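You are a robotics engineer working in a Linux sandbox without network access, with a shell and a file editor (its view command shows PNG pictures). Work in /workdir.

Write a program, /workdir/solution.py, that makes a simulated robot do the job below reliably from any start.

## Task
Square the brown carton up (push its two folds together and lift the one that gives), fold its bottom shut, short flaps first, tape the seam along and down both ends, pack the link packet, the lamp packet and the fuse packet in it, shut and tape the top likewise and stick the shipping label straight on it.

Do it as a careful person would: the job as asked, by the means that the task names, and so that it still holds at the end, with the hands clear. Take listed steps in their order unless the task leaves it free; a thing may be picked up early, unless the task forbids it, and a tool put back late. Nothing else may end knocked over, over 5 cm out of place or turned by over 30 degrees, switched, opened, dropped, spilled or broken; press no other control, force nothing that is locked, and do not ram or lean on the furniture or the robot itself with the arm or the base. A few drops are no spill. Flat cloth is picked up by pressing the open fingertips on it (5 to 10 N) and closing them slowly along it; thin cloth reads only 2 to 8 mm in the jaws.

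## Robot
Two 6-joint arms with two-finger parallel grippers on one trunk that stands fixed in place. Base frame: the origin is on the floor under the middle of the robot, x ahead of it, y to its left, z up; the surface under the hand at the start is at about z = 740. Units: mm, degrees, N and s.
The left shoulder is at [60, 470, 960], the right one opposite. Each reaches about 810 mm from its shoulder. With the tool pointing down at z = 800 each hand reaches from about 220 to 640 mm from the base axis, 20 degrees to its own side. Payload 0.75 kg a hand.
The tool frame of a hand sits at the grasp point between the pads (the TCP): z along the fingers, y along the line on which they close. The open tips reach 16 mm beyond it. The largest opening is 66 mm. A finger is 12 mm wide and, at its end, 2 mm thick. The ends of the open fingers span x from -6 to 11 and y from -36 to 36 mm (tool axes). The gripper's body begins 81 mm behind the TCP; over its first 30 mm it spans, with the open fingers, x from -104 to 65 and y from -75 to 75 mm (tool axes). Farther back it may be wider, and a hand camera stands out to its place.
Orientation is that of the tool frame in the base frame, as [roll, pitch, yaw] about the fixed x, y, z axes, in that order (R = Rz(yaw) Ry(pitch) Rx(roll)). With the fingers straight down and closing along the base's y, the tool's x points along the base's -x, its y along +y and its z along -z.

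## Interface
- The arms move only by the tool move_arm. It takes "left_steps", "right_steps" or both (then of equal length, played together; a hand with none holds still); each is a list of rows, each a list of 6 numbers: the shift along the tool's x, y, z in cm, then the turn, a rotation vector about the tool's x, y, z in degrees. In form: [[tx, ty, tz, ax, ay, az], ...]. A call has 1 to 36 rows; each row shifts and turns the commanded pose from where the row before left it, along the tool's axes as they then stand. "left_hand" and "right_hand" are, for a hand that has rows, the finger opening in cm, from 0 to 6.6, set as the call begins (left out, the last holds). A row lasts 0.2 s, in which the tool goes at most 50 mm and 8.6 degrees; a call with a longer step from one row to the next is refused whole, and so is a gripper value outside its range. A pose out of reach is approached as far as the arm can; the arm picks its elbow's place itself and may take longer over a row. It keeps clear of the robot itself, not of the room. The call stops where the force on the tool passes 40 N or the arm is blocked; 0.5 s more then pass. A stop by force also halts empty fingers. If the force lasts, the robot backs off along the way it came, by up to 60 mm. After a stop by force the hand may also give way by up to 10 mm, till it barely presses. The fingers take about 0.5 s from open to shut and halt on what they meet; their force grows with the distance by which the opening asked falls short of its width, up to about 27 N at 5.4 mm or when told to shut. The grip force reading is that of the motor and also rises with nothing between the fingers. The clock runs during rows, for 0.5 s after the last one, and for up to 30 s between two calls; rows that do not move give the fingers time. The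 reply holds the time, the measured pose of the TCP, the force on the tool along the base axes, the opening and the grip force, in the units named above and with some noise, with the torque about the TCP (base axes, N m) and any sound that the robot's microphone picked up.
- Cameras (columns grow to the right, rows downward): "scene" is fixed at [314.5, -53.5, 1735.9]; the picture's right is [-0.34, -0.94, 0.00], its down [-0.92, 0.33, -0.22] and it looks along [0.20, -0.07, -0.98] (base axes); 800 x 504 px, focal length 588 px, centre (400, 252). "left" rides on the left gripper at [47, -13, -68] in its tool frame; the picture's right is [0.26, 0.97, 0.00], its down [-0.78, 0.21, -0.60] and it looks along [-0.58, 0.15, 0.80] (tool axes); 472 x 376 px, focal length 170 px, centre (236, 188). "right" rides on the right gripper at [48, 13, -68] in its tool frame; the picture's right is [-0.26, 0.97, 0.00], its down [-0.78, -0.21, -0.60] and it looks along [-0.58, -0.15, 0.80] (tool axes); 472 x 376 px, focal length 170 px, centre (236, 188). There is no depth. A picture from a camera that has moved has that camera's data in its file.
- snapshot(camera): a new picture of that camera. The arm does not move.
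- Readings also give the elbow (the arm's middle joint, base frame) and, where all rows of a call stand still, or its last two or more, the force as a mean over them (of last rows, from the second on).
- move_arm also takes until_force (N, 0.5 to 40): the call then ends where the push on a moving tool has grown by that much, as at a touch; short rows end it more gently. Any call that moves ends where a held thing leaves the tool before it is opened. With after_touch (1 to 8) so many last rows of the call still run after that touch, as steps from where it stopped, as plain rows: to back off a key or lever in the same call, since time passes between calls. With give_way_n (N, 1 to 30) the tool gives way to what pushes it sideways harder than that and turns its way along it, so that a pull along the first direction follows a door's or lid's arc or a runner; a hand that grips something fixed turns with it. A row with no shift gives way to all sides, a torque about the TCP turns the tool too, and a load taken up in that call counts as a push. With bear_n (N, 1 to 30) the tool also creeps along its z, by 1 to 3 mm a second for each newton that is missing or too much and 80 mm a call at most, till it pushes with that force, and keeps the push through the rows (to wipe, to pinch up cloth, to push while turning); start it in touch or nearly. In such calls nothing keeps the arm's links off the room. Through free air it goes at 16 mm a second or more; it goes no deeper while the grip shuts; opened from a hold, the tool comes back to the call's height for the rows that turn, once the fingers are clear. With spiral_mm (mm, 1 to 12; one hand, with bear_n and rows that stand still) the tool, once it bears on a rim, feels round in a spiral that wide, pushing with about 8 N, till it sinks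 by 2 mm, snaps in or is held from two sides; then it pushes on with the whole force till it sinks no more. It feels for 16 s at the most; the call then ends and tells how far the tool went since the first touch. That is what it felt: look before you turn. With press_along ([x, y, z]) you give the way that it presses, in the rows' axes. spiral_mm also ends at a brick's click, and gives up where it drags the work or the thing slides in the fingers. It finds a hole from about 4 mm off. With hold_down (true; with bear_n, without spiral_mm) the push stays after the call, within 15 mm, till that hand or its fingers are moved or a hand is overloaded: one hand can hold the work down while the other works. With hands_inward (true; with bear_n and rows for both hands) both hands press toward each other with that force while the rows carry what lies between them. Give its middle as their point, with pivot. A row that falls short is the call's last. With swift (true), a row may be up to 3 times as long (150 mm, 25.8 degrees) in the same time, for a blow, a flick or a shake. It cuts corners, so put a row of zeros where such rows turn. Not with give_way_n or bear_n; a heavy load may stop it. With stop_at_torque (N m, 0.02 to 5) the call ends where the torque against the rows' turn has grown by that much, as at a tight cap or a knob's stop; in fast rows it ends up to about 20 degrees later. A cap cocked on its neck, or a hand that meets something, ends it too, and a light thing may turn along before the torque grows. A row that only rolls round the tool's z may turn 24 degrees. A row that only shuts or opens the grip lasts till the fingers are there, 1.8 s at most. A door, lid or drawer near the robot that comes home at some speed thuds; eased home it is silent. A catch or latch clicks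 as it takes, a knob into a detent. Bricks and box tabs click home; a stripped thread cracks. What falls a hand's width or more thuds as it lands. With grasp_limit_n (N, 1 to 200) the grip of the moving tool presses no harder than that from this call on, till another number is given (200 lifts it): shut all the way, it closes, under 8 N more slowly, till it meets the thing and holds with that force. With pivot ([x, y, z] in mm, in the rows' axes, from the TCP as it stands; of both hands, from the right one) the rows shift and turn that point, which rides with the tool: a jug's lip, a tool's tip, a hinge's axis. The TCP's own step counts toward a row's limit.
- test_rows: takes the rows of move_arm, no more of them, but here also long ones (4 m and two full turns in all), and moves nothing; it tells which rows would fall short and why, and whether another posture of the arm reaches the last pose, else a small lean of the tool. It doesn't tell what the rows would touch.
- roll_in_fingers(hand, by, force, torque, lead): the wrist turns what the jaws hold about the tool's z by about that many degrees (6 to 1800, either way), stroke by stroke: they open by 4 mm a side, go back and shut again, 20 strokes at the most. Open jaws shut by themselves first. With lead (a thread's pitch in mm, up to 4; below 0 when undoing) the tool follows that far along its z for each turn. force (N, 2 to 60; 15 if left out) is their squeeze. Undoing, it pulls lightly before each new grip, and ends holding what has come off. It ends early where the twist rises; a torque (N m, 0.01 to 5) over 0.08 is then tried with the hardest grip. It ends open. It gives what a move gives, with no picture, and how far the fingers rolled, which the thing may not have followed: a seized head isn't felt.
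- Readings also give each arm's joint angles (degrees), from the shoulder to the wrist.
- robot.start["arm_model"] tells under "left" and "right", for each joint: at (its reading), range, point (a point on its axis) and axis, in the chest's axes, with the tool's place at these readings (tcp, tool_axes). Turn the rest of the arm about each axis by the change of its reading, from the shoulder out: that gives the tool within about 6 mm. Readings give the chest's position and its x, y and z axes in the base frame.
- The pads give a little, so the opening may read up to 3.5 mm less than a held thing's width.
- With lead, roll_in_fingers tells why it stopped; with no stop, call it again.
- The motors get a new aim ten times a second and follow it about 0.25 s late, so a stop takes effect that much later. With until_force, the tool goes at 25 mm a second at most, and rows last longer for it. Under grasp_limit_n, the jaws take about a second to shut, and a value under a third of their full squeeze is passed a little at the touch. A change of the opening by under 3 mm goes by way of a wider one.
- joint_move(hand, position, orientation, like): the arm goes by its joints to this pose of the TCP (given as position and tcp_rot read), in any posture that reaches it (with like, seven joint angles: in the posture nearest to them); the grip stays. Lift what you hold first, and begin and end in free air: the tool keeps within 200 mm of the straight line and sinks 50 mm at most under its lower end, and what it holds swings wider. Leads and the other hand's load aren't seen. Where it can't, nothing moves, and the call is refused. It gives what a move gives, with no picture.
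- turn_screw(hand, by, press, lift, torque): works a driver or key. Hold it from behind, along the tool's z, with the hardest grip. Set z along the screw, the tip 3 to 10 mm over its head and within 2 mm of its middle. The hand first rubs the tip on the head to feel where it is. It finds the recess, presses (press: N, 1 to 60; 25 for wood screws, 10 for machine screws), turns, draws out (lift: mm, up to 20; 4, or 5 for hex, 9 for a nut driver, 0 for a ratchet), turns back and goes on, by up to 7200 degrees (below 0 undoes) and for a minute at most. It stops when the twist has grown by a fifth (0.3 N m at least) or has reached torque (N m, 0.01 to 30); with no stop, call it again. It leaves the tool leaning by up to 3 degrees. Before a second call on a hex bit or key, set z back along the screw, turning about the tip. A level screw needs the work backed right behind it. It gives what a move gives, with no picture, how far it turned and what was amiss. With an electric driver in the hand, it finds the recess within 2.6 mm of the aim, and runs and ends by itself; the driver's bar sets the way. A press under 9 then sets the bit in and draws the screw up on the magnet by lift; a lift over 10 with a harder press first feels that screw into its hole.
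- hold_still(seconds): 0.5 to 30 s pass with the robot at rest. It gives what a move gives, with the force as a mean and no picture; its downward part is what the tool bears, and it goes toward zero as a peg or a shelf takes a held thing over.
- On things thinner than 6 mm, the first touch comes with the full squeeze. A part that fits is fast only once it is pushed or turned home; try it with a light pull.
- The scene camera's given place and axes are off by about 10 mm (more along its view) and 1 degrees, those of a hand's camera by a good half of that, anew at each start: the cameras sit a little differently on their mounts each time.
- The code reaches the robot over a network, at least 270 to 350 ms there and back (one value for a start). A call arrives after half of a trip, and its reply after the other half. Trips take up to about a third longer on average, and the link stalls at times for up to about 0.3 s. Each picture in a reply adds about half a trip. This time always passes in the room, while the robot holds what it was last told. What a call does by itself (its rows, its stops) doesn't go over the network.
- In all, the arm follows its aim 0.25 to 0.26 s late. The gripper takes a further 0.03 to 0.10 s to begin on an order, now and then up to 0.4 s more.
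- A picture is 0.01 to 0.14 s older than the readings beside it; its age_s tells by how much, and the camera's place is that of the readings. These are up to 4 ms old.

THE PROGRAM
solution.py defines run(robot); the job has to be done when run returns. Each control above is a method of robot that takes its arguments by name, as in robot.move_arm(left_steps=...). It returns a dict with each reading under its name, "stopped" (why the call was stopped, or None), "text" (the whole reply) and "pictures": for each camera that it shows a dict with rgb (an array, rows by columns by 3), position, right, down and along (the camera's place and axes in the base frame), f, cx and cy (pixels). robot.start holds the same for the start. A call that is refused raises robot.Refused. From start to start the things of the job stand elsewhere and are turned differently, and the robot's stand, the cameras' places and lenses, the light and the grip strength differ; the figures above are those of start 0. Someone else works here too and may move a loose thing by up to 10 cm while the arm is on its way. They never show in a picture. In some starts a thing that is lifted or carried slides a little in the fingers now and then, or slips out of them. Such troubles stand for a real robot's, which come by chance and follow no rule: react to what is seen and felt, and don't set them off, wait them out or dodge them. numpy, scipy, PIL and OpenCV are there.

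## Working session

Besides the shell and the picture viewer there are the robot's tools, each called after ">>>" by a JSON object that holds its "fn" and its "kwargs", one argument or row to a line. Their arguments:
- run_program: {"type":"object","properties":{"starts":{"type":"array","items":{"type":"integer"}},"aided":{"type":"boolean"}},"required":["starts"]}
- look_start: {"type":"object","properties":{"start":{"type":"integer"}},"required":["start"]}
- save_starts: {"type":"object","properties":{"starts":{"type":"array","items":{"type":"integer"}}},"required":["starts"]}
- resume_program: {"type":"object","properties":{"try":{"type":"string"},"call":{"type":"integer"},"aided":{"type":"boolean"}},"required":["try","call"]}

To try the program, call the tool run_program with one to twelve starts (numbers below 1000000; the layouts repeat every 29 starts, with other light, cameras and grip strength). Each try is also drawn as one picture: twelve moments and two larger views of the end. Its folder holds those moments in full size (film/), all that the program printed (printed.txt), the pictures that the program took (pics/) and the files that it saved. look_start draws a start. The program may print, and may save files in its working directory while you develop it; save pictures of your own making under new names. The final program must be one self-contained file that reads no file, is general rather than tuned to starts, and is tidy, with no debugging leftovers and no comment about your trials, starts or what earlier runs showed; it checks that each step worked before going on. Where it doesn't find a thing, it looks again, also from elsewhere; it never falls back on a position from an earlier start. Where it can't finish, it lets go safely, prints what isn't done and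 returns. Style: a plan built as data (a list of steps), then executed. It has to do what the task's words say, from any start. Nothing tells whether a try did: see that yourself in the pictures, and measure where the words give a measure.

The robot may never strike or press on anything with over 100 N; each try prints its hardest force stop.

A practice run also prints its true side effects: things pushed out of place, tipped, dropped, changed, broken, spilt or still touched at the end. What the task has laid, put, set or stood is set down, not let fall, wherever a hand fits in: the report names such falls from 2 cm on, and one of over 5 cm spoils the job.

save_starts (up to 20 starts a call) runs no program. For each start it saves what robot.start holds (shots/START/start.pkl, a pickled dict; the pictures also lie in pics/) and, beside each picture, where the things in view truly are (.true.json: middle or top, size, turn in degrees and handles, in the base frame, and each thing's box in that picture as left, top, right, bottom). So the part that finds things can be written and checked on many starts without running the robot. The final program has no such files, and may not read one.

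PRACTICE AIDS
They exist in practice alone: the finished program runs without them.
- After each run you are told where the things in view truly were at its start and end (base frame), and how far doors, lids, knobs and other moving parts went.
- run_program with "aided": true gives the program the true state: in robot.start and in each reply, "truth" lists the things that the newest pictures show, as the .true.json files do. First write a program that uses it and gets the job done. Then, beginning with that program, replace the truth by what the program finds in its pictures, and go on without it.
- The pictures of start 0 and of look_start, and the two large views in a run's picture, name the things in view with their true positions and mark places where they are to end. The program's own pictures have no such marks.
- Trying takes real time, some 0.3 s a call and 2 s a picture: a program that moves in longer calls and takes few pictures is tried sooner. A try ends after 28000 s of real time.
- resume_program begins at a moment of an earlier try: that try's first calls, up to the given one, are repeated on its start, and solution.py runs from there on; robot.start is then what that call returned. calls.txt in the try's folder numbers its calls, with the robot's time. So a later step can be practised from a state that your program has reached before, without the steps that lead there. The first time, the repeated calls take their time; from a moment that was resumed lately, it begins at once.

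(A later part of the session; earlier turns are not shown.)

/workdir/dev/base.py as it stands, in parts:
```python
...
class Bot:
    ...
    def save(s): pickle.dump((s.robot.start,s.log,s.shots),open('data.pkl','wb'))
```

>>> {"fn": "run_program", "kwargs": {
  "starts": [254,255,256,257,258,259,261,262,263,264]
}}

```text
start 254: the program ran to its end; ended at 996 s after 529 calls; force stops 0; side effects: none; picture: runs/073_start254/film.png
truly, at the start (base frame, mm): brown carton middle [420.0, -140.0, 742.0], turned -90.0 degrees; link packet middle [451.0, 225.0, 757.0], turned 163.0 degrees; brown carton inside top [378.0, -140.0, 813.0], turned -90.0 degrees; lamp packet middle [363.0, 22.0, 759.0], turned -101.0 degrees; fuse packet middle [330.0, 195.0, 755.0], turned 158.0 degrees; shipping label middle [573.0, 90.0, 815.0], turned -90.0 degrees; brown carton back wall middle [420.0, -280.0, 751.0], turned to 178.0 degrees (shut 90.0, open 0.0); brown carton back bottom flap middle [336.0, -280.0, 751.0], turned to 0.0 degrees (shut 90.0, open 0.0); brown carton back top flap middle [504.0, -280.0, 751.0], turned to 0.0 degrees (shut 90.0, open 0.0); brown carton left wall middle [420.0, -110.0, 748.0], turned to 2.0 degrees (shut 90.0, open 0.0); brown carton front bottom flap middle [336.0, -140.0, 742.0], turned to 0.0 degrees (shut 90.0, open 0.0); brown carton left bottom flap middle [340.0, -110.0, 748.0], turned to 0.0 degrees (shut 90.0, open 0.0); brown carton front top flap middle [504.0, -140.0, 742.0], turned to 0.0 degrees (shut 90.0, open 0.0); brown carton left top flap middle [500.0, -110.0, 748.0], turned to 0.0 degrees (shut 90.0, open 0.0); label feeder middle [606.0, 90.0, 777.0], turned -90.0 degrees; red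 tape gun middle [464.0, -506.0, 769.0], turned 10.0 degrees
truly, at the end (base frame, mm): brown carton middle [439.0, -182.0, 790.0], turned -93.0 degrees; shipping label middle [335.0, -175.0, 840.0], turned 178.0 degrees; red tape gun middle [471.0, -505.0, 769.0], turned 10.0 degrees; brown carton right wall middle [363.0, -282.0, 790.0], turned to 88.9 degrees (shut 90.0, open 0.0); brown carton right top flap middle [364.0, -246.0, 834.0], turned to 89.9 degrees (shut 90.0, open 0.0); brown carton back top flap middle [331.0, -180.0, 838.0], turned to 90.2 degrees (shut 90.0, open 0.0); brown carton front top flap middle [404.0, -180.0, 838.0], turned to 90.2 degrees (shut 90.0, open 0.0)
truly, parts that move: brown carton back wall turns from 90 (shut) to 0 (open) degrees: 178 at the start, 45 to 178 on the way, 91.1 at the end; brown carton back bottom flap turns from 90 (shut) to 0 (open) degrees: 0 at the start, 0 to 90.3 on the way, 90 at the end; brown carton back top flap turns from 90 (shut) to 0 (open) degrees: 0 at the start, 0 to 90.3 on the way, 90.2 at the end; brown carton left wall turns from 90 (shut) to 0 (open) degrees: 2 at the start, 2 to 135 on the way, 88.9 at the end; brown carton front bottom flap turns from 90 (shut) to 0 (open) degrees: 0 at the start, 0 to 90.4 on the way, 90 at the end; brown carton left bottom flap turns from 90 (shut) to 0 (open) degrees: 0 at the start, 0 to 111.3 on the way, 89.7 at the end; brown carton front top flap turns from 90 (shut) to 0 (open) degrees: 0 at the start, -2 to 90.3 on the way, 90.2 at the end; brown carton left top flap turns from 90 (shut) to 0 (open) degrees: 0 at the start, 0 to 114.2 on the way, 89.9 at the end
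The carton is packed, taped and labelled.

start 255: the program ran to its end; ended at 1174 s after 632 calls; force stops 0; side effects: none; picture: runs/073_start255/film.png
truly, at the start (base frame, mm): brown carton middle [432.0, -183.0, 742.0], turned -71.0 degrees; link packet middle [446.0, 30.0, 757.0], turned -69.0 degrees; brown carton inside top [392.0, -197.0, 813.0], turned -71.0 degrees; lamp packet middle [430.0, 145.0, 759.0], turned 128.0 degrees; fuse packet middle [311.0, 109.0, 755.0], turned -172.0 degrees; shipping label middle [557.0, 67.0, 815.0], turned -97.0 degrees; brown carton left bottom flap middle [347.0, -182.0, 748.0], turned to 0.0 degrees (shut 90.0, open 0.0); brown carton front bottom flap middle [353.0, -211.0, 742.0], turned to 0.0 degrees (shut 90.0, open 0.0); brown carton left wall middle [422.0, -155.0, 748.0], turned to 2.0 degrees (shut 90.0, open 0.0); brown carton back bottom flap middle [400.0, -343.0, 751.0], turned to 0.0 degrees (shut 90.0, open 0.0); brown carton back wall middle [479.0, -315.0, 751.0], turned to 178.0 degrees (shut 90.0, open 0.0); brown carton left top flap middle [498.0, -128.0, 748.0], turned to 0.0 degrees (shut 90.0, open 0.0); brown carton front top flap middle [511.0, -156.0, 742.0], turned to 0.0 degrees (shut 90.0, open 0.0); brown carton back top flap middle [558.0, -288.0, 751.0], turned to 0.0 degrees (shut 90.0, open 0.0); label feeder middle [590.0, 62.0, 777.0], turned -97.0 degrees
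truly, at the end (base frame, mm): brown carton middle [444.0, -180.0, 790.0], turned -96.0 degrees; shipping label middle [340.0, -170.0, 840.0], turned 174.0 degrees; red tape gun middle [536.0, -539.0, 769.0], turned 0.0 degrees; brown carton right wall middle [363.0, -277.0, 790.0], turned to 88.0 degrees (shut 90.0, open 0.0); brown carton right top flap middle [365.0, -241.0, 834.0], turned to 89.9 degrees (shut 90.0, open 0.0); brown carton back top flap middle [336.0, -174.0, 838.0], turned to 90.2 degrees (shut 90.0, open 0.0); brown carton front top flap middle [409.0, -177.0, 838.0], turned to 90.1 degrees (shut 90.0, open 0.0)
truly, parts that move: brown carton left bottom flap turns from 90 (shut) to 0 (open) degrees: 0 at the start, 0 to 118.7 on the way, 89.7 at the end; brown carton front bottom flap turns from 90 (shut) to 0 (open) degrees: 0 at the start, 0 to 90.3 on the way, 90 at the end; brown carton left wall turns from 90 (shut) to 0 (open) degrees: 2 at the start, 2 to 135 on the way, 88 at the end; brown carton back bottom flap turns from 90 (shut) to 0 (open) degrees: 0 at the start, 0 to 90.3 on the way, 90 at the end; brown carton back wall turns from 90 (shut) to 0 (open) degrees: 178 at the start, 45 to 178 on the way, 92 at the end; brown carton left top flap turns from 90 (shut) to 0 (open) degrees: 0 at the start, 0 to 108.5 on the way, 89.9 at the end; brown carton front top flap turns from 90 (shut) to 0 (open) degrees: 0 at the start, -1.8 to 90.3 on the way, 90.1 at the end; brown carton back top flap turns from 90 (shut) to 0 (open) degrees: 0 at the start, 0 to 90.4 on the way, 90.2 at the end
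Trying to pack the fuse packet: a move was stopped: stopped in row 11 (left hand): the held thing left the tool; the commanded pose is now the measured one.
The carton is packed, taped and labelled.

start 256: the program ran to its end; ended at 214 s after 112 calls; force stops 0; side effects: none; picture: runs/073_start256/film.png
truly, at the start (base frame, mm): brown carton middle [368.0, -178.0, 742.0], turned -74.0 degrees; link packet middle [395.0, 57.0, 757.0], turned 125.0 degrees; brown carton inside top [327.0, -189.0, 813.0], turned -74.0 degrees; lamp packet middle [438.0, 197.0, 759.0], turned 166.0 degrees; fuse packet middle [334.0, 222.0, 755.0], turned 162.0 degrees; shipping label middle [558.0, 62.0, 815.0], turned -119.0 degrees; brown carton back wall middle [407.0, -312.0, 751.0], turned to 178.0 degrees (shut 90.0, open 0.0); brown carton back top flap middle [487.0, -288.0, 751.0], turned to 0.0 degrees (shut 90.0, open 0.0); brown carton back bottom flap middle [327.0, -335.0, 751.0], turned to 0.0 degrees (shut 90.0, open 0.0); brown carton left wall middle [359.0, -149.0, 748.0], turned to 2.0 degrees (shut 90.0, open 0.0); brown carton front top flap middle [448.0, -154.0, 742.0], turned to 0.0 degrees (shut 90.0, open 0.0); brown carton left top flap middle [436.0, -126.0, 748.0], turned to 0.0 degrees (shut 90.0, open 0.0); brown carton front bottom flap middle [287.0, -201.0, 742.0], turned to 0.0 degrees (shut 90.0, open 0.0); brown carton left bottom flap middle [282.0, -171.0, 748.0], turned to 0.0 degrees (shut 90.0, open 0.0); red tape gun middle [505.0, -530.0, 769.0], turned 12.0 degrees; label feeder middle [587.0, 46.0, 777.0], turned -119.0 degrees
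truly, at the end (base frame, mm): link packet middle [490.0, 87.0, 757.0], turned 126.0 degrees; brown carton inside top [327.0, -189.0, 813.0], turned -74.0 degrees; lamp packet middle [425.0, 237.0, 759.0], turned 180.0 degrees; fuse packet middle [305.0, 236.0, 755.0], turned 179.0 degrees; shipping label middle [558.0, 62.0, 815.0], turned -119.0 degrees; red tape gun middle [505.0, -530.0, 769.0], turned 12.0 degrees; brown carton right bottom flap middle [339.0, -363.0, 744.0], turned to -0.0 degrees (shut 90.0, open 0.0); brown carton back bottom flap middle [327.0, -335.0, 751.0], turned to 0.0 degrees (shut 90.0, open 0.0); brown carton back wall middle [407.0, -312.0, 751.0], turned to 178.0 degrees (shut 90.0, open 0.0); brown carton back top flap middle [487.0, -288.0, 751.0], turned to 0.0 degrees (shut 90.0, open 0.0)
truly, parts that move: brown carton back wall turns from 90 (shut) to 0 (open) degrees: 178 at the start, 178 to 178 on the way, 178 at the end; brown carton back top flap turns from 90 (shut) to 0 (open) degrees: 0 at the start, 0 to 0 on the way, 0 at the end; brown carton back bottom flap turns from 90 (shut) to 0 (open) degrees: 0 at the start, 0 to 0 on the way, 0 at the end; brown carton left wall turns from 90 (shut) to 0 (open) degrees: 2 at the start, 2 to 2 on the way, 2 at the end; brown carton front top flap turns from 90 (shut) to 0 (open) degrees: 0 at the start, 0 to 0 on the way, 0 at the end; brown carton left top flap turns from 90 (shut) to 0 (open) degrees: 0 at the start, 0 to 0 on the way, 0 at the end; brown carton front bottom flap turns from 90 (shut) to 0 (open) degrees: 0 at the start, 0 to 0 on the way, 0 at the end; brown carton left bottom flap turns from 90 (shut) to 0 (open) degrees: 0 at the start, 0 to 0 on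 the way, 0 at the end
Trying to lay the packets aside: the link packet is not in the fingers.
Trying to lay the packets aside: there is no way to move the packets aside.
Trying to lay the packets aside: there is no way to move the packets aside.
Trying to lay the packets aside: there is no way to move the packets aside.
Not done: lay the packets aside; square the carton up; shut and tape its bottom; turn it over; pack the link packet; pack the lamp packet; pack the fuse packet; shut and tape its top; lay the label on; press the label on and see that it is straight; see that the tape gun lies where it was; bring the hands clear.

start 257: the program ran to its end; ended at 1064 s after 563 calls; force stops 0; side effects: none; picture: runs/073_start257/film.png
truly, at the start (base frame, mm): link packet middle [387.0, -44.0, 757.0], turned -85.0 degrees; brown carton inside top [380.0, -197.0, 813.0], turned -90.0 degrees; lamp packet middle [378.0, 79.0, 759.0], turned -50.0 degrees; fuse packet middle [280.0, 127.0, 755.0], turned -178.0 degrees; shipping label middle [539.0, 50.0, 815.0], turned -64.0 degrees; brown carton left bottom flap middle [342.0, -167.0, 748.0], turned to 0.0 degrees (shut 90.0, open 0.0); brown carton front bottom flap middle [338.0, -197.0, 742.0], turned to 0.0 degrees (shut 90.0, open 0.0); brown carton left wall middle [422.0, -167.0, 748.0], turned to 2.0 degrees (shut 90.0, open 0.0); brown carton back bottom flap middle [338.0, -337.0, 751.0], turned to 0.0 degrees (shut 90.0, open 0.0); brown carton back wall middle [422.0, -337.0, 751.0], turned to 178.0 degrees (shut 90.0, open 0.0); brown carton left top flap middle [502.0, -167.0, 748.0], turned to 0.0 degrees (shut 90.0, open 0.0); brown carton front top flap middle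 [506.0, -197.0, 742.0], turned to 0.0 degrees (shut 90.0, open 0.0); brown carton back top flap middle [506.0, -337.0, 751.0], turned to 0.0 degrees (shut 90.0, open 0.0); label feeder middle [568.0, 64.0, 777.0], turned -64.0 degrees; red tape gun middle [402.0, -557.0, 769.0], turned 24.0 degrees; carton leaflet middle [730.0, -379.0, 873.0], turned -87.0 degrees
truly, at the end (base frame, mm): brown carton middle [443.0, -164.0, 790.0], turned -82.0 degrees; shipping label middle [336.0, -181.0, 840.0], turned -171.0 degrees; red tape gun middle [404.0, -557.0, 769.0], turned 25.0 degrees; brown carton right wall middle [387.0, -278.0, 790.0], turned to 88.1 degrees (shut 90.0, open 0.0); brown carton right top flap middle [381.0, -243.0, 834.0], turned to 89.8 degrees (shut 90.0, open 0.0); brown carton back top flap middle [337.0, -184.0, 838.0], turned to 90.1 degrees (shut 90.0, open 0.0); brown carton back wall middle [302.0, -190.0, 790.0], turned to 91.9 degrees (shut 90.0, open 0.0); brown carton front top flap middle [408.0, -170.0, 838.0], turned to 90.1 degrees (shut 90.0, open 0.0)
truly, parts that move: brown carton left bottom flap turns from 90 (shut) to 0 (open) degrees: 0 at the start, 0 to 112.1 on the way, 89.7 at the end; brown carton front bottom flap turns from 90 (shut) to 0 (open) degrees: 0 at the start, 0 to 90.4 on the way, 90 at the end; brown carton left wall turns from 90 (shut) to 0 (open) degrees: 2 at the start, 2 to 135 on the way, 88.1 at the end; brown carton back bottom flap turns from 90 (shut) to 0 (open) degrees: 0 at the start, 0 to 90.3 on the way, 90 at the end; brown carton back wall turns from 90 (shut) to 0 (open) degrees: 178 at the start, 45 to 178 on the way, 91.9 at the end; brown carton left top flap turns from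 90 (shut) to 0 (open) degrees: 0 at the start, 0 to 109.4 on the way, 89.8 at the end; brown carton front top flap turns from 90 (shut) to 0 (open) degrees: 0 at the start, -1.2 to 90.3 on the way, 90.1 at the end; brown carton back top flap turns from 90 (shut) to 0 (open) degrees: 0 at the start, -0.5 to 90.4 on the way, 90.1 at the end
The carton is packed, taped and labelled.

start 258: the program ran to its end; ended at 1051 s after 561 calls; force stops 1, the hardest at 43 N; side effects: none; picture: runs/073_start258/film.png
truly, at the start (base frame, mm): brown carton middle [485.0, -232.0, 742.0], turned -92.0 degrees; link packet middle [467.0, -14.0, 757.0], turned -125.0 degrees; brown carton inside top [443.0, -231.0, 813.0], turned -92.0 degrees; lamp packet middle [396.0, 142.0, 759.0], turned 112.0 degrees; fuse packet middle [551.0, 207.0, 755.0], turned -112.0 degrees; shipping label middle [632.0, 85.0, 815.0], turned -111.0 degrees; brown carton left bottom flap middle [406.0, -200.0, 748.0], turned to 0.0 degrees (shut 90.0, open 0.0); brown carton front bottom flap middle [401.0, -230.0, 742.0], turned to 0.0 degrees (shut 90.0, open 0.0); brown carton left wall middle [486.0, -202.0, 748.0], turned to 2.0 degrees (shut 90.0, open 0.0); brown carton back bottom flap middle [398.0, -370.0, 751.0], turned to 0.0 degrees (shut 90.0, open 0.0); brown carton back wall middle [481.0, -372.0, 751.0], turned to 178.0 degrees (shut 90.0, open 0.0); brown carton left top flap middle [566.0, -205.0, 748.0], turned to 0.0 degrees (shut 90.0, open 0.0); brown carton front top flap middle [569.0, -235.0, 742.0], turned to 0.0 degrees (shut 90.0, open 0.0); brown carton back top flap middle [565.0, -375.0, 751.0], turned to 0.0 degrees (shut 90.0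, open 0.0); red tape gun middle [510.0, -545.0, 769.0], turned 9.0 degrees
truly, at the end (base frame, mm): brown carton middle [457.0, -171.0, 790.0], turned -95.0 degrees; shipping label middle [350.0, -163.0, 840.0], turned 175.0 degrees; red tape gun middle [519.0, -544.0, 769.0], turned 10.0 degrees; brown carton right wall middle [377.0, -269.0, 790.0], turned to 88.3 degrees (shut 90.0, open 0.0); brown carton right top flap middle [379.0, -233.0, 834.0], turned to 89.9 degrees (shut 90.0, open 0.0); brown carton back top flap middle [349.0, -166.0, 838.0], turned to 90.2 degrees (shut 90.0, open 0.0); brown carton front top flap middle [422.0, -168.0, 838.0], turned to 90.1 degrees (shut 90.0, open 0.0)
truly, parts that move: brown carton left bottom flap turns from 90 (shut) to 0 (open) degrees: 0 at the start, 0 to 112.5 on the way, 89.7 at the end; brown carton front bottom flap turns from 90 (shut) to 0 (open) degrees: 0 at the start, -0.3 to 90.4 on the way, 90 at the end; brown carton left wall turns from 90 (shut) to 0 (open) degrees: 2 at the start, 2 to 135 on the way, 88.3 at the end; brown carton back bottom flap turns from 90 (shut) to 0 (open) degrees: 0 at the start, 0 to 90.3 on the way, 89.9 at the end; brown carton back wall turns from 90 (shut) to 0 (open) degrees: 178 at the start, 45 to 178 on the way, 91.7 at the end; brown carton left top flap turns from 90 (shut) to 0 (open) degrees: 0 at the start, 0 to 110.4 on the way, 89.9 at the end; brown carton front top flap turns from 90 (shut) to 0 (open) degrees: 0 at the start, -1.6 to 90.3 on the way, 90.1 at the end; brown carton back top flap turns from 90 (shut) to 0 (open) degrees: 0 at the start, -0.7 to 90.4 on the way, 90.2 at the end
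Trying to look the table over: a move was stopped: stopped in row 6 (left hand): the force on the tool passed its limit at 43 N (the readings are from after the stop); the commanded pose is now the measured one.
The carton is packed, taped and labelled.

start 259: the program ran to its end; ended at 977 s after 524 calls; force stops 0; side effects: none; picture: runs/073_start259/film.png
truly, at the start (base frame, mm): brown carton middle [421.0, -204.0, 742.0], turned -61.0 degrees; link packet middle [416.0, 2.0, 757.0], turned 71.0 degrees; brown carton inside top [384.0, -224.0, 813.0], turned -61.0 degrees; lamp packet middle [320.0, 222.0, 759.0], turned 94.0 degrees; fuse packet middle [442.0, 118.0, 755.0], turned 78.0 degrees; shipping label middle [569.0, 126.0, 815.0], turned -124.0 degrees; brown carton left bottom flap middle [336.0, -215.0, 748.0], turned to 0.0 degrees (shut 90.0, open 0.0); brown carton front bottom flap middle [347.0, -244.0, 742.0], turned to 0.0 degrees (shut 90.0, open 0.0); brown carton back bottom flap middle [414.0, -366.0, 751.0], turned to 0.0 degrees (shut 90.0, open 0.0); brown carton left wall middle [407.0, -177.0, 748.0], turned to 2.0 degrees (shut 90.0, open 0.0); brown carton back wall middle [488.0, -326.0, 751.0], turned to 178.0 degrees (shut 90.0, open 0.0); brown carton left top flap middle [477.0, -139.0, 748.0], turned to 0.0 degrees (shut 90.0, open 0.0); brown carton front top flap middle [495.0, -163.0, 742.0], turned to 0.0 degrees (shut 90.0, open 0.0); brown carton back top flap middle [562.0, -286.0, 751.0], turned to 0.0 degrees (shut 90.0, open 0.0); red tape gun middle [487.0, -519.0, 769.0], turned 4.0 degrees; carton leaflet middle [776.0, -278.0, 873.0], turned -91.0 degrees
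truly, at the end (base frame, mm): brown carton middle [447.0, -180.0, 790.0], turned -95.0 degrees; shipping label middle [339.0, -172.0, 840.0], turned 175.0 degrees; red tape gun middle [489.0, -519.0, 769.0], turned 4.0 degrees; brown carton right wall middle [367.0, -277.0, 790.0], turned to 88.7 degrees (shut 90.0, open 0.0); brown carton right top flap middle [370.0, -241.0, 834.0], turned to 89.9 degrees (shut 90.0, open 0.0); brown carton back top flap middle [339.0, -174.0, 838.0], turned to 90.2 degrees (shut 90.0, open 0.0); brown carton front top flap middle [412.0, -177.0, 838.0], turned to 90.2 degrees (shut 90.0, open 0.0)
truly, parts that move: brown carton left bottom flap turns from 90 (shut) to 0 (open) degrees: 0 at the start, 0 to 112.7 on the way, 89.7 at the end; brown carton front bottom flap turns from 90 (shut) to 0 (open) degrees: 0 at the start, 0 to 90.3 on the way, 90 at the end; brown carton back bottom flap turns from 90 (shut) to 0 (open) degrees: 0 at the start, 0 to 90.3 on the way, 89.8 at the end; brown carton left wall turns from 90 (shut) to 0 (open) degrees: 2 at the start, 2 to 135 on the way, 88.7 at the end; brown carton back wall turns from 90 (shut) to 0 (open) degrees: 178 at the start, 45 to 178 on the way, 91.3 at the end; brown carton left top flap turns from 90 (shut) to 0 (open) degrees: 0 at the start, 0 to 111 on the way, 89.9 at the end; brown carton front top flap turns from 90 (shut) to 0 (open) degrees: 0 at the start, -1.1 to 90.3 on the way, 90.2 at the end; brown carton back top flap turns from 90 (shut) to 0 (open) degrees: 0 at the start, -0.1 to 90.4 on the way, 90.2 at the end
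The carton is packed, taped and labelled.

start 261: the program ran to its end; ended at 1002 s after 539 calls; force stops 0; side effects: none; picture: runs/073_start261/film.png
truly, at the start (base frame, mm): brown carton middle [471.0, -169.0, 742.0], turned -73.0 degrees; link packet middle [359.0, 21.0, 757.0], turned 165.0 degrees; brown carton inside top [431.0, -181.0, 813.0], turned -73.0 degrees; lamp packet middle [522.0, 42.0, 759.0], turned -70.0 degrees; fuse packet middle [448.0, 192.0, 755.0], turned 75.0 degrees; shipping label middle [641.0, 92.0, 815.0], turned -82.0 degrees; brown carton left bottom flap middle [386.0, -163.0, 748.0], turned to 0.0 degrees (shut 90.0, open 0.0); brown carton front bottom flap middle [391.0, -193.0, 742.0], turned to 0.0 degrees (shut 90.0, open 0.0); brown carton left wall middle [462.0, -140.0, 748.0], turned to 2.0 degrees (shut 90.0, open 0.0); brown carton back bottom flap middle [431.0, -327.0, 751.0], turned to 0.0 degrees (shut 90.0, open 0.0); brown carton left top flap middle [539.0, -117.0, 748.0], turned to 0.0 degrees (shut 90.0, open 0.0); brown carton back wall middle [511.0, -303.0, 751.0], turned to 178.0 degrees (shut 90.0, open 0.0); brown carton front top flap middle [551.0, -144.0, 742.0], turned to 0.0 degrees (shut 90.0, open 0.0); brown carton back top flap middle [592.0, -278.0, 751.0], turned to 0.0 degrees (shut 90.0, open 0.0)
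truly, at the end (base frame, mm): brown carton middle [458.0, -170.0, 790.0], turned -93.0 degrees; shipping label middle [353.0, -165.0, 840.0], turned 177.0 degrees; red tape gun middle [531.0, -533.0, 769.0], turned -6.0 degrees; brown carton right wall middle [381.0, -270.0, 790.0], turned to 88.4 degrees (shut 90.0, open 0.0); brown carton right top flap middle [382.0, -234.0, 834.0], turned to 89.9 degrees (shut 90.0, open 0.0); brown carton back top flap middle [350.0, -169.0, 838.0], turned to 90.2 degrees (shut 90.0, open 0.0); brown carton front top flap middle [422.0, -168.0, 838.0], turned to 90.2 degrees (shut 90.0, open 0.0)
truly, parts that move: brown carton left bottom flap turns from 90 (shut) to 0 (open) degrees: 0 at the start, 0 to 110 on the way, 89.7 at the end; brown carton front bottom flap turns from 90 (shut) to 0 (open) degrees: 0 at the start, 0 to 90.4 on the way, 90 at the end; brown carton left wall turns from 90 (shut) to 0 (open) degrees: 2 at the start, 2 to 135 on the way, 88.4 at the end; brown carton back bottom flap turns from 90 (shut) to 0 (open) degrees: 0 at the start, 0 to 90.3 on the way, 90 at the end; brown carton left top flap turns from 90 (shut) to 0 (open) degrees: 0 at the start, 0 to 109.2 on the way, 89.9 at the end; brown carton back wall turns from 90 (shut) to 0 (open) degrees: 178 at the start, 45 to 178 on the way, 91.6 at the end; brown carton front top flap turns from 90 (shut) to 0 (open) degrees: 0 at the start, -1.6 to 90.3 on the way, 90.2 at the end; brown carton back top flap turns from 90 (shut) to 0 (open) degrees: 0 at the start, -1 to 90.4 on the way, 90.2 at the end
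The carton is packed, taped and labelled.

start 262: the program ran to its end; ended at 1022 s after 554 calls; force stops 0; side effects: none; picture: runs/073_start262/film.png
truly, at the start (base frame, mm): brown carton middle [376.0, -131.0, 742.0], turned -86.0 degrees; link packet middle [467.0, 31.0, 757.0], turned 99.0 degrees; brown carton inside top [334.0, -134.0, 813.0], turned -86.0 degrees; lamp packet middle [474.0, 145.0, 759.0], turned 129.0 degrees; fuse packet middle [298.0, 165.0, 755.0], turned 112.0 degrees; shipping label middle [573.0, 90.0, 815.0], turned -90.0 degrees; brown carton left bottom flap middle [294.0, -107.0, 748.0], turned to 0.0 degrees (shut 90.0, open 0.0); brown carton left wall middle [373.0, -101.0, 748.0], turned to 2.0 degrees (shut 90.0, open 0.0); brown carton front bottom flap middle [292.0, -137.0, 742.0], turned to 0.0 degrees (shut 90.0, open 0.0); brown carton left top flap middle [453.0, -95.0, 748.0], turned to 0.0 degrees (shut 90.0, open 0.0); brown carton front top flap middle [459.0, -125.0, 742.0], turned to 0.0 degrees (shut 90.0, open 0.0); brown carton back bottom flap middle [302.0, -276.0, 751.0], turned to 0.0 degrees (shut 90.0, open 0.0); brown carton back wall middle [386.0, -270.0, 751.0], turned to 178.0 degrees (shut 90.0, open 0.0); brown carton back top flap middle [469.0, -264.0, 751.0], turned to 0.0 degrees (shut 90.0, open 0.0); label feeder middle [606.0, 90.0, 777.0], turned -90.0 degrees
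truly, at the end (base frame, mm): brown carton middle [440.0, -179.0, 790.0], turned -94.0 degrees; shipping label middle [333.0, -173.0, 840.0], turned 177.0 degrees; red tape gun middle [469.0, -505.0, 769.0], turned 10.0 degrees; brown carton right wall middle [361.0, -278.0, 790.0], turned to 88.9 degrees (shut 90.0, open 0.0); brown carton right top flap middle [363.0, -242.0, 834.0], turned to 89.9 degrees (shut 90.0, open 0.0); brown carton back top flap middle [332.0, -175.0, 838.0], turned to 90.2 degrees (shut 90.0, open 0.0); brown carton front top flap middle [404.0, -177.0, 838.0], turned to 90.1 degrees (shut 90.0, open 0.0)
truly, parts that move: brown carton left bottom flap turns from 90 (shut) to 0 (open) degrees: 0 at the start, 0 to 113.5 on the way, 89.7 at the end; brown carton left wall turns from 90 (shut) to 0 (open) degrees: 2 at the start, 2 to 135 on the way, 88.9 at the end; brown carton front bottom flap turns from 90 (shut) to 0 (open) degrees: 0 at the start, 0 to 90.3 on the way, 90 at the end; brown carton left top flap turns from 90 (shut) to 0 (open) degrees: 0 at the start, 0 to 109.4 on the way, 89.9 at the end; brown carton front top flap turns from 90 (shut) to 0 (open) degrees: 0 at the start, -1.7 to 90.3 on the way, 90.1 at the end; brown carton back bottom flap turns from 90 (shut) to 0 (open) degrees: 0 at the start, 0 to 90.3 on the way, 90 at the end; brown carton back wall turns from 90 (shut) to 0 (open) degrees: 178 at the start, 45 to 178 on the way, 91.1 at the end; brown carton back top flap turns from 90 (shut) to 0 (open) degrees: 0 at the start, -0.1 to 90.4 on the way, 90.2 at the end
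The carton is packed, taped and labelled.

start 263: the program ran to its end; ended at 1028 s after 559 calls; force stops 0; side effects: none; picture: runs/073_start263/film.png
truly, at the start (base frame, mm): brown carton middle [381.0, -176.0, 742.0], turned -93.0 degrees; link packet middle [387.0, 40.0, 757.0], turned 49.0 degrees; brown carton inside top [339.0, -173.0, 813.0], turned -93.0 degrees; lamp packet middle [432.0, 204.0, 759.0], turned 15.0 degrees; fuse packet middle [330.0, 230.0, 755.0], turned 26.0 degrees; shipping label middle [570.0, 143.0, 815.0], turned -88.0 degrees; brown carton left wall middle [383.0, -146.0, 748.0], turned to 2.0 degrees (shut 90.0, open 0.0); brown carton left top flap middle [463.0, -151.0, 748.0], turned to 0.0 degrees (shut 90.0, open 0.0); brown carton left bottom flap middle [303.0, -141.0, 748.0], turned to 0.0 degrees (shut 90.0, open 0.0); brown carton front top flap middle [465.0, -181.0, 742.0], turned to 0.0 degrees (shut 90.0, open 0.0); brown carton front bottom flap middle [298.0, -171.0, 742.0], turned to 0.0 degrees (shut 90.0, open 0.0); brown carton back wall middle [373.0, -316.0, 751.0], turned to 178.0 degrees (shut 90.0, open 0.0); brown carton back top flap middle [456.0, -321.0, 751.0], turned to 0.0 degrees (shut 90.0, open 0.0); brown carton back bottom flap middle [289.0, -310.0, 751.0], turned to 0.0 degrees (shut 90.0, open 0.0); label feeder middle [602.0, 144.0, 777.0], turned -88.0 degrees; red tape gun middle [481.0, -518.0, 769.0], turned 19.0 degrees
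truly, at the end (base frame, mm): brown carton middle [448.0, -175.0, 790.0], turned -93.0 degrees; shipping label middle [341.0, -170.0, 840.0], turned 177.0 degrees; red tape gun middle [481.0, -520.0, 769.0], turned 20.0 degrees; brown carton right wall middle [370.0, -274.0, 790.0], turned to 88.3 degrees (shut 90.0, open 0.0); brown carton right top flap middle [371.0, -238.0, 834.0], turned to 89.9 degrees (shut 90.0, open 0.0); brown carton back top flap middle [340.0, -172.0, 838.0], turned to 90.2 degrees (shut 90.0, open 0.0); brown carton front top flap middle [412.0, -172.0, 838.0], turned to 90.1 degrees (shut 90.0, open 0.0); label feeder middle [603.0, 144.0, 777.0], turned -88.0 degrees
truly, parts that move: brown carton left wall turns from 90 (shut) to 0 (open) degrees: 2 at the start, 2 to 135 on the way, 88.3 at the end; brown carton left top flap turns from 90 (shut) to 0 (open) degrees: 0 at the start, 0 to 104.3 on the way, 89.9 at the end; brown carton left bottom flap turns from 90 (shut) to 0 (open) degrees: 0 at the start, 0 to 113.1 on the way, 89.7 at the end; brown carton front top flap turns from 90 (shut) to 0 (open) degrees: 0 at the start, -1.8 to 90.3 on the way, 90.1 at the end; brown carton front bottom flap turns from 90 (shut) to 0 (open) degrees: 0 at the start, -0.1 to 90.4 on the way, 90 at the end; brown carton back wall turns from 90 (shut) to 0 (open) degrees: 178 at the start, 45 to 178 on the way, 91.7 at the end; brown carton back top flap turns from 90 (shut) to 0 (open) degrees: 0 at the start, 0 to 90.4 on the way, 90.2 at the end; brown carton back bottom flap turns from 90 (shut) to 0 (open) degrees: 0 at the start, 0 to 90.3 on the way, 90 at the end
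The carton is packed, taped and labelled.

start 264: the program ran to its end; ended at 1090 s after 561 calls; force stops 0; side effects: none; picture: runs/073_start264/film.png
truly, at the start (base frame, mm): link packet middle [482.0, 71.0, 757.0], turned 67.0 degrees; brown carton inside top [514.0, -161.0, 813.0], turned -102.0 degrees; lamp packet middle [592.0, 225.0, 759.0], turned -55.0 degrees; fuse packet middle [441.0, 210.0, 755.0], turned 119.0 degrees; shipping label middle [609.0, 62.0, 815.0], turned -98.0 degrees; brown carton front bottom flap middle [473.0, -152.0, 742.0], turned to 0.0 degrees (shut 90.0, open 0.0); brown carton left bottom flap middle [483.0, -124.0, 748.0], turned to 0.0 degrees (shut 90.0, open 0.0); brown carton back bottom flap middle [444.0, -289.0, 751.0], turned to 0.0 degrees (shut 90.0, open 0.0); brown carton left wall middle [561.0, -140.0, 748.0], turned to 2.0 degrees (shut 90.0, open 0.0); brown carton back wall middle [526.0, -307.0, 751.0], turned to 178.0 degrees (shut 90.0, open 0.0); brown carton left top flap middle [639.0, -157.0, 748.0], turned to 0.0 degrees (shut 90.0, open 0.0); brown carton front top flap middle [637.0, -187.0, 742.0], turned to 0.0 degrees (shut 90.0, open 0.0); brown carton back top flap middle [607.0, -324.0, 751.0], turned to 0.0 degrees (shut 90.0, open 0.0); label feeder middle [641.0, 58.0, 777.0], turned -98.0 degrees
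truly, at the end (base frame, mm): brown carton middle [495.0, -160.0, 790.0], turned -91.0 degrees; shipping label middle [389.0, -159.0, 840.0], turned 179.0 degrees; red tape gun middle [587.0, -547.0, 769.0], turned 15.0 degrees; brown carton right wall middle [421.0, -262.0, 790.0], turned to 89.4 degrees (shut 90.0, open 0.0); brown carton right top flap middle [422.0, -226.0, 834.0], turned to 89.9 degrees (shut 90.0, open 0.0); brown carton back top flap middle [387.0, -160.0, 838.0], turned to 90.2 degrees (shut 90.0, open 0.0)
truly, parts that move: brown carton front bottom flap turns from 90 (shut) to 0 (open) degrees: 0 at the start, -1.2 to 90.4 on the way, 90 at the end; brown carton left bottom flap turns from 90 (shut) to 0 (open) degrees: 0 at the start, 0 to 107.5 on the way, 89.7 at the end; brown carton back bottom flap turns from 90 (shut) to 0 (open) degrees: 0 at the start, 0 to 90.3 on the way, 90 at the end; brown carton left wall turns from 90 (shut) to 0 (open) degrees: 2 at the start, 2 to 135 on the way, 89.4 at the end; brown carton back wall turns from 90 (shut) to 0 (open) degrees: 178 at the start, 45 to 178 on the way, 90.6 at the end; brown carton left top flap turns from 90 (shut) to 0 (open) degrees: 0 at the start, 0 to 111.3 on the way, 89.9 at the end; brown carton front top flap turns from 90 (shut) to 0 (open) degrees: 0 at the start, -1.3 to 90.3 on the way, 90.2 at the end; brown carton back top flap turns from 90 (shut) to 0 (open) degrees: 0 at the start, -0.7 to 90.3 on the way, 90.2 at the end
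The carton is packed, taped and labelled.
```

```bash
cd /workdir; python - <<'E'
from PIL import Image, ImageDraw
import glob
S=[254,255,256,257,258,259,261,262,263,264]
W,H=560,350
im=Image.new('RGB',(W*3,H*4))
items=[(str(s),sorted(glob.glob(f'runs/073_start{s}/film/*.png'))[-1]) for s in S]+[('258 start','runs/073_start258/pics/000_scene.png'),('258 start left','runs/073_start258/pics/000_left.png')]
for i,(t,f) in enumerate(items):
    p=Image.open(f).convert('RGB').resize((W,H)); ImageDraw.Draw(p).text((4,24),t,fill='yellow'); im.paste(p,((i%3)*W,(i//3)*H))
im.save('tmp/ends073.png')
E
cmp solution.py runs/073_start254/solution.py && echo same
```

```text
same
```

View /workdir/tmp/ends073.png

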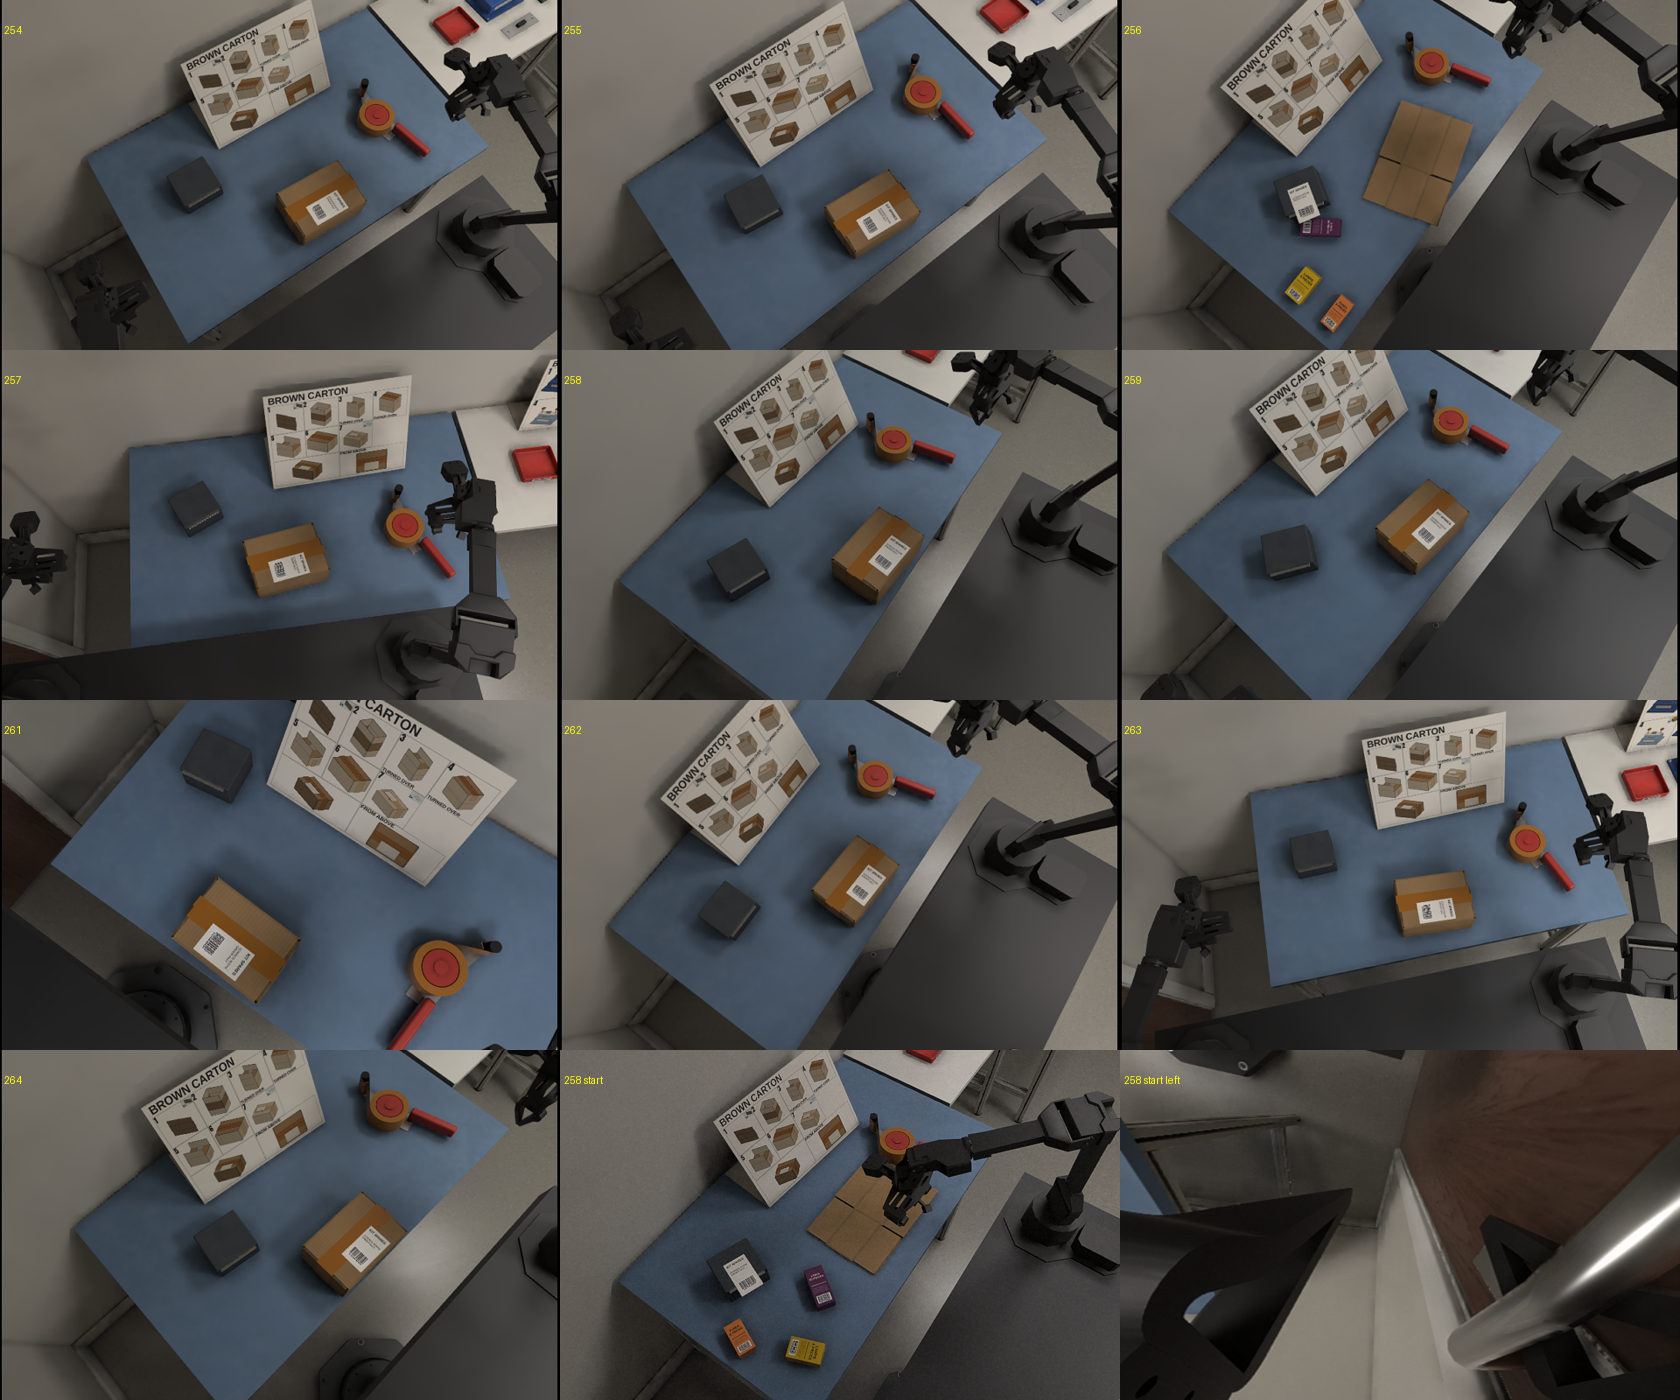

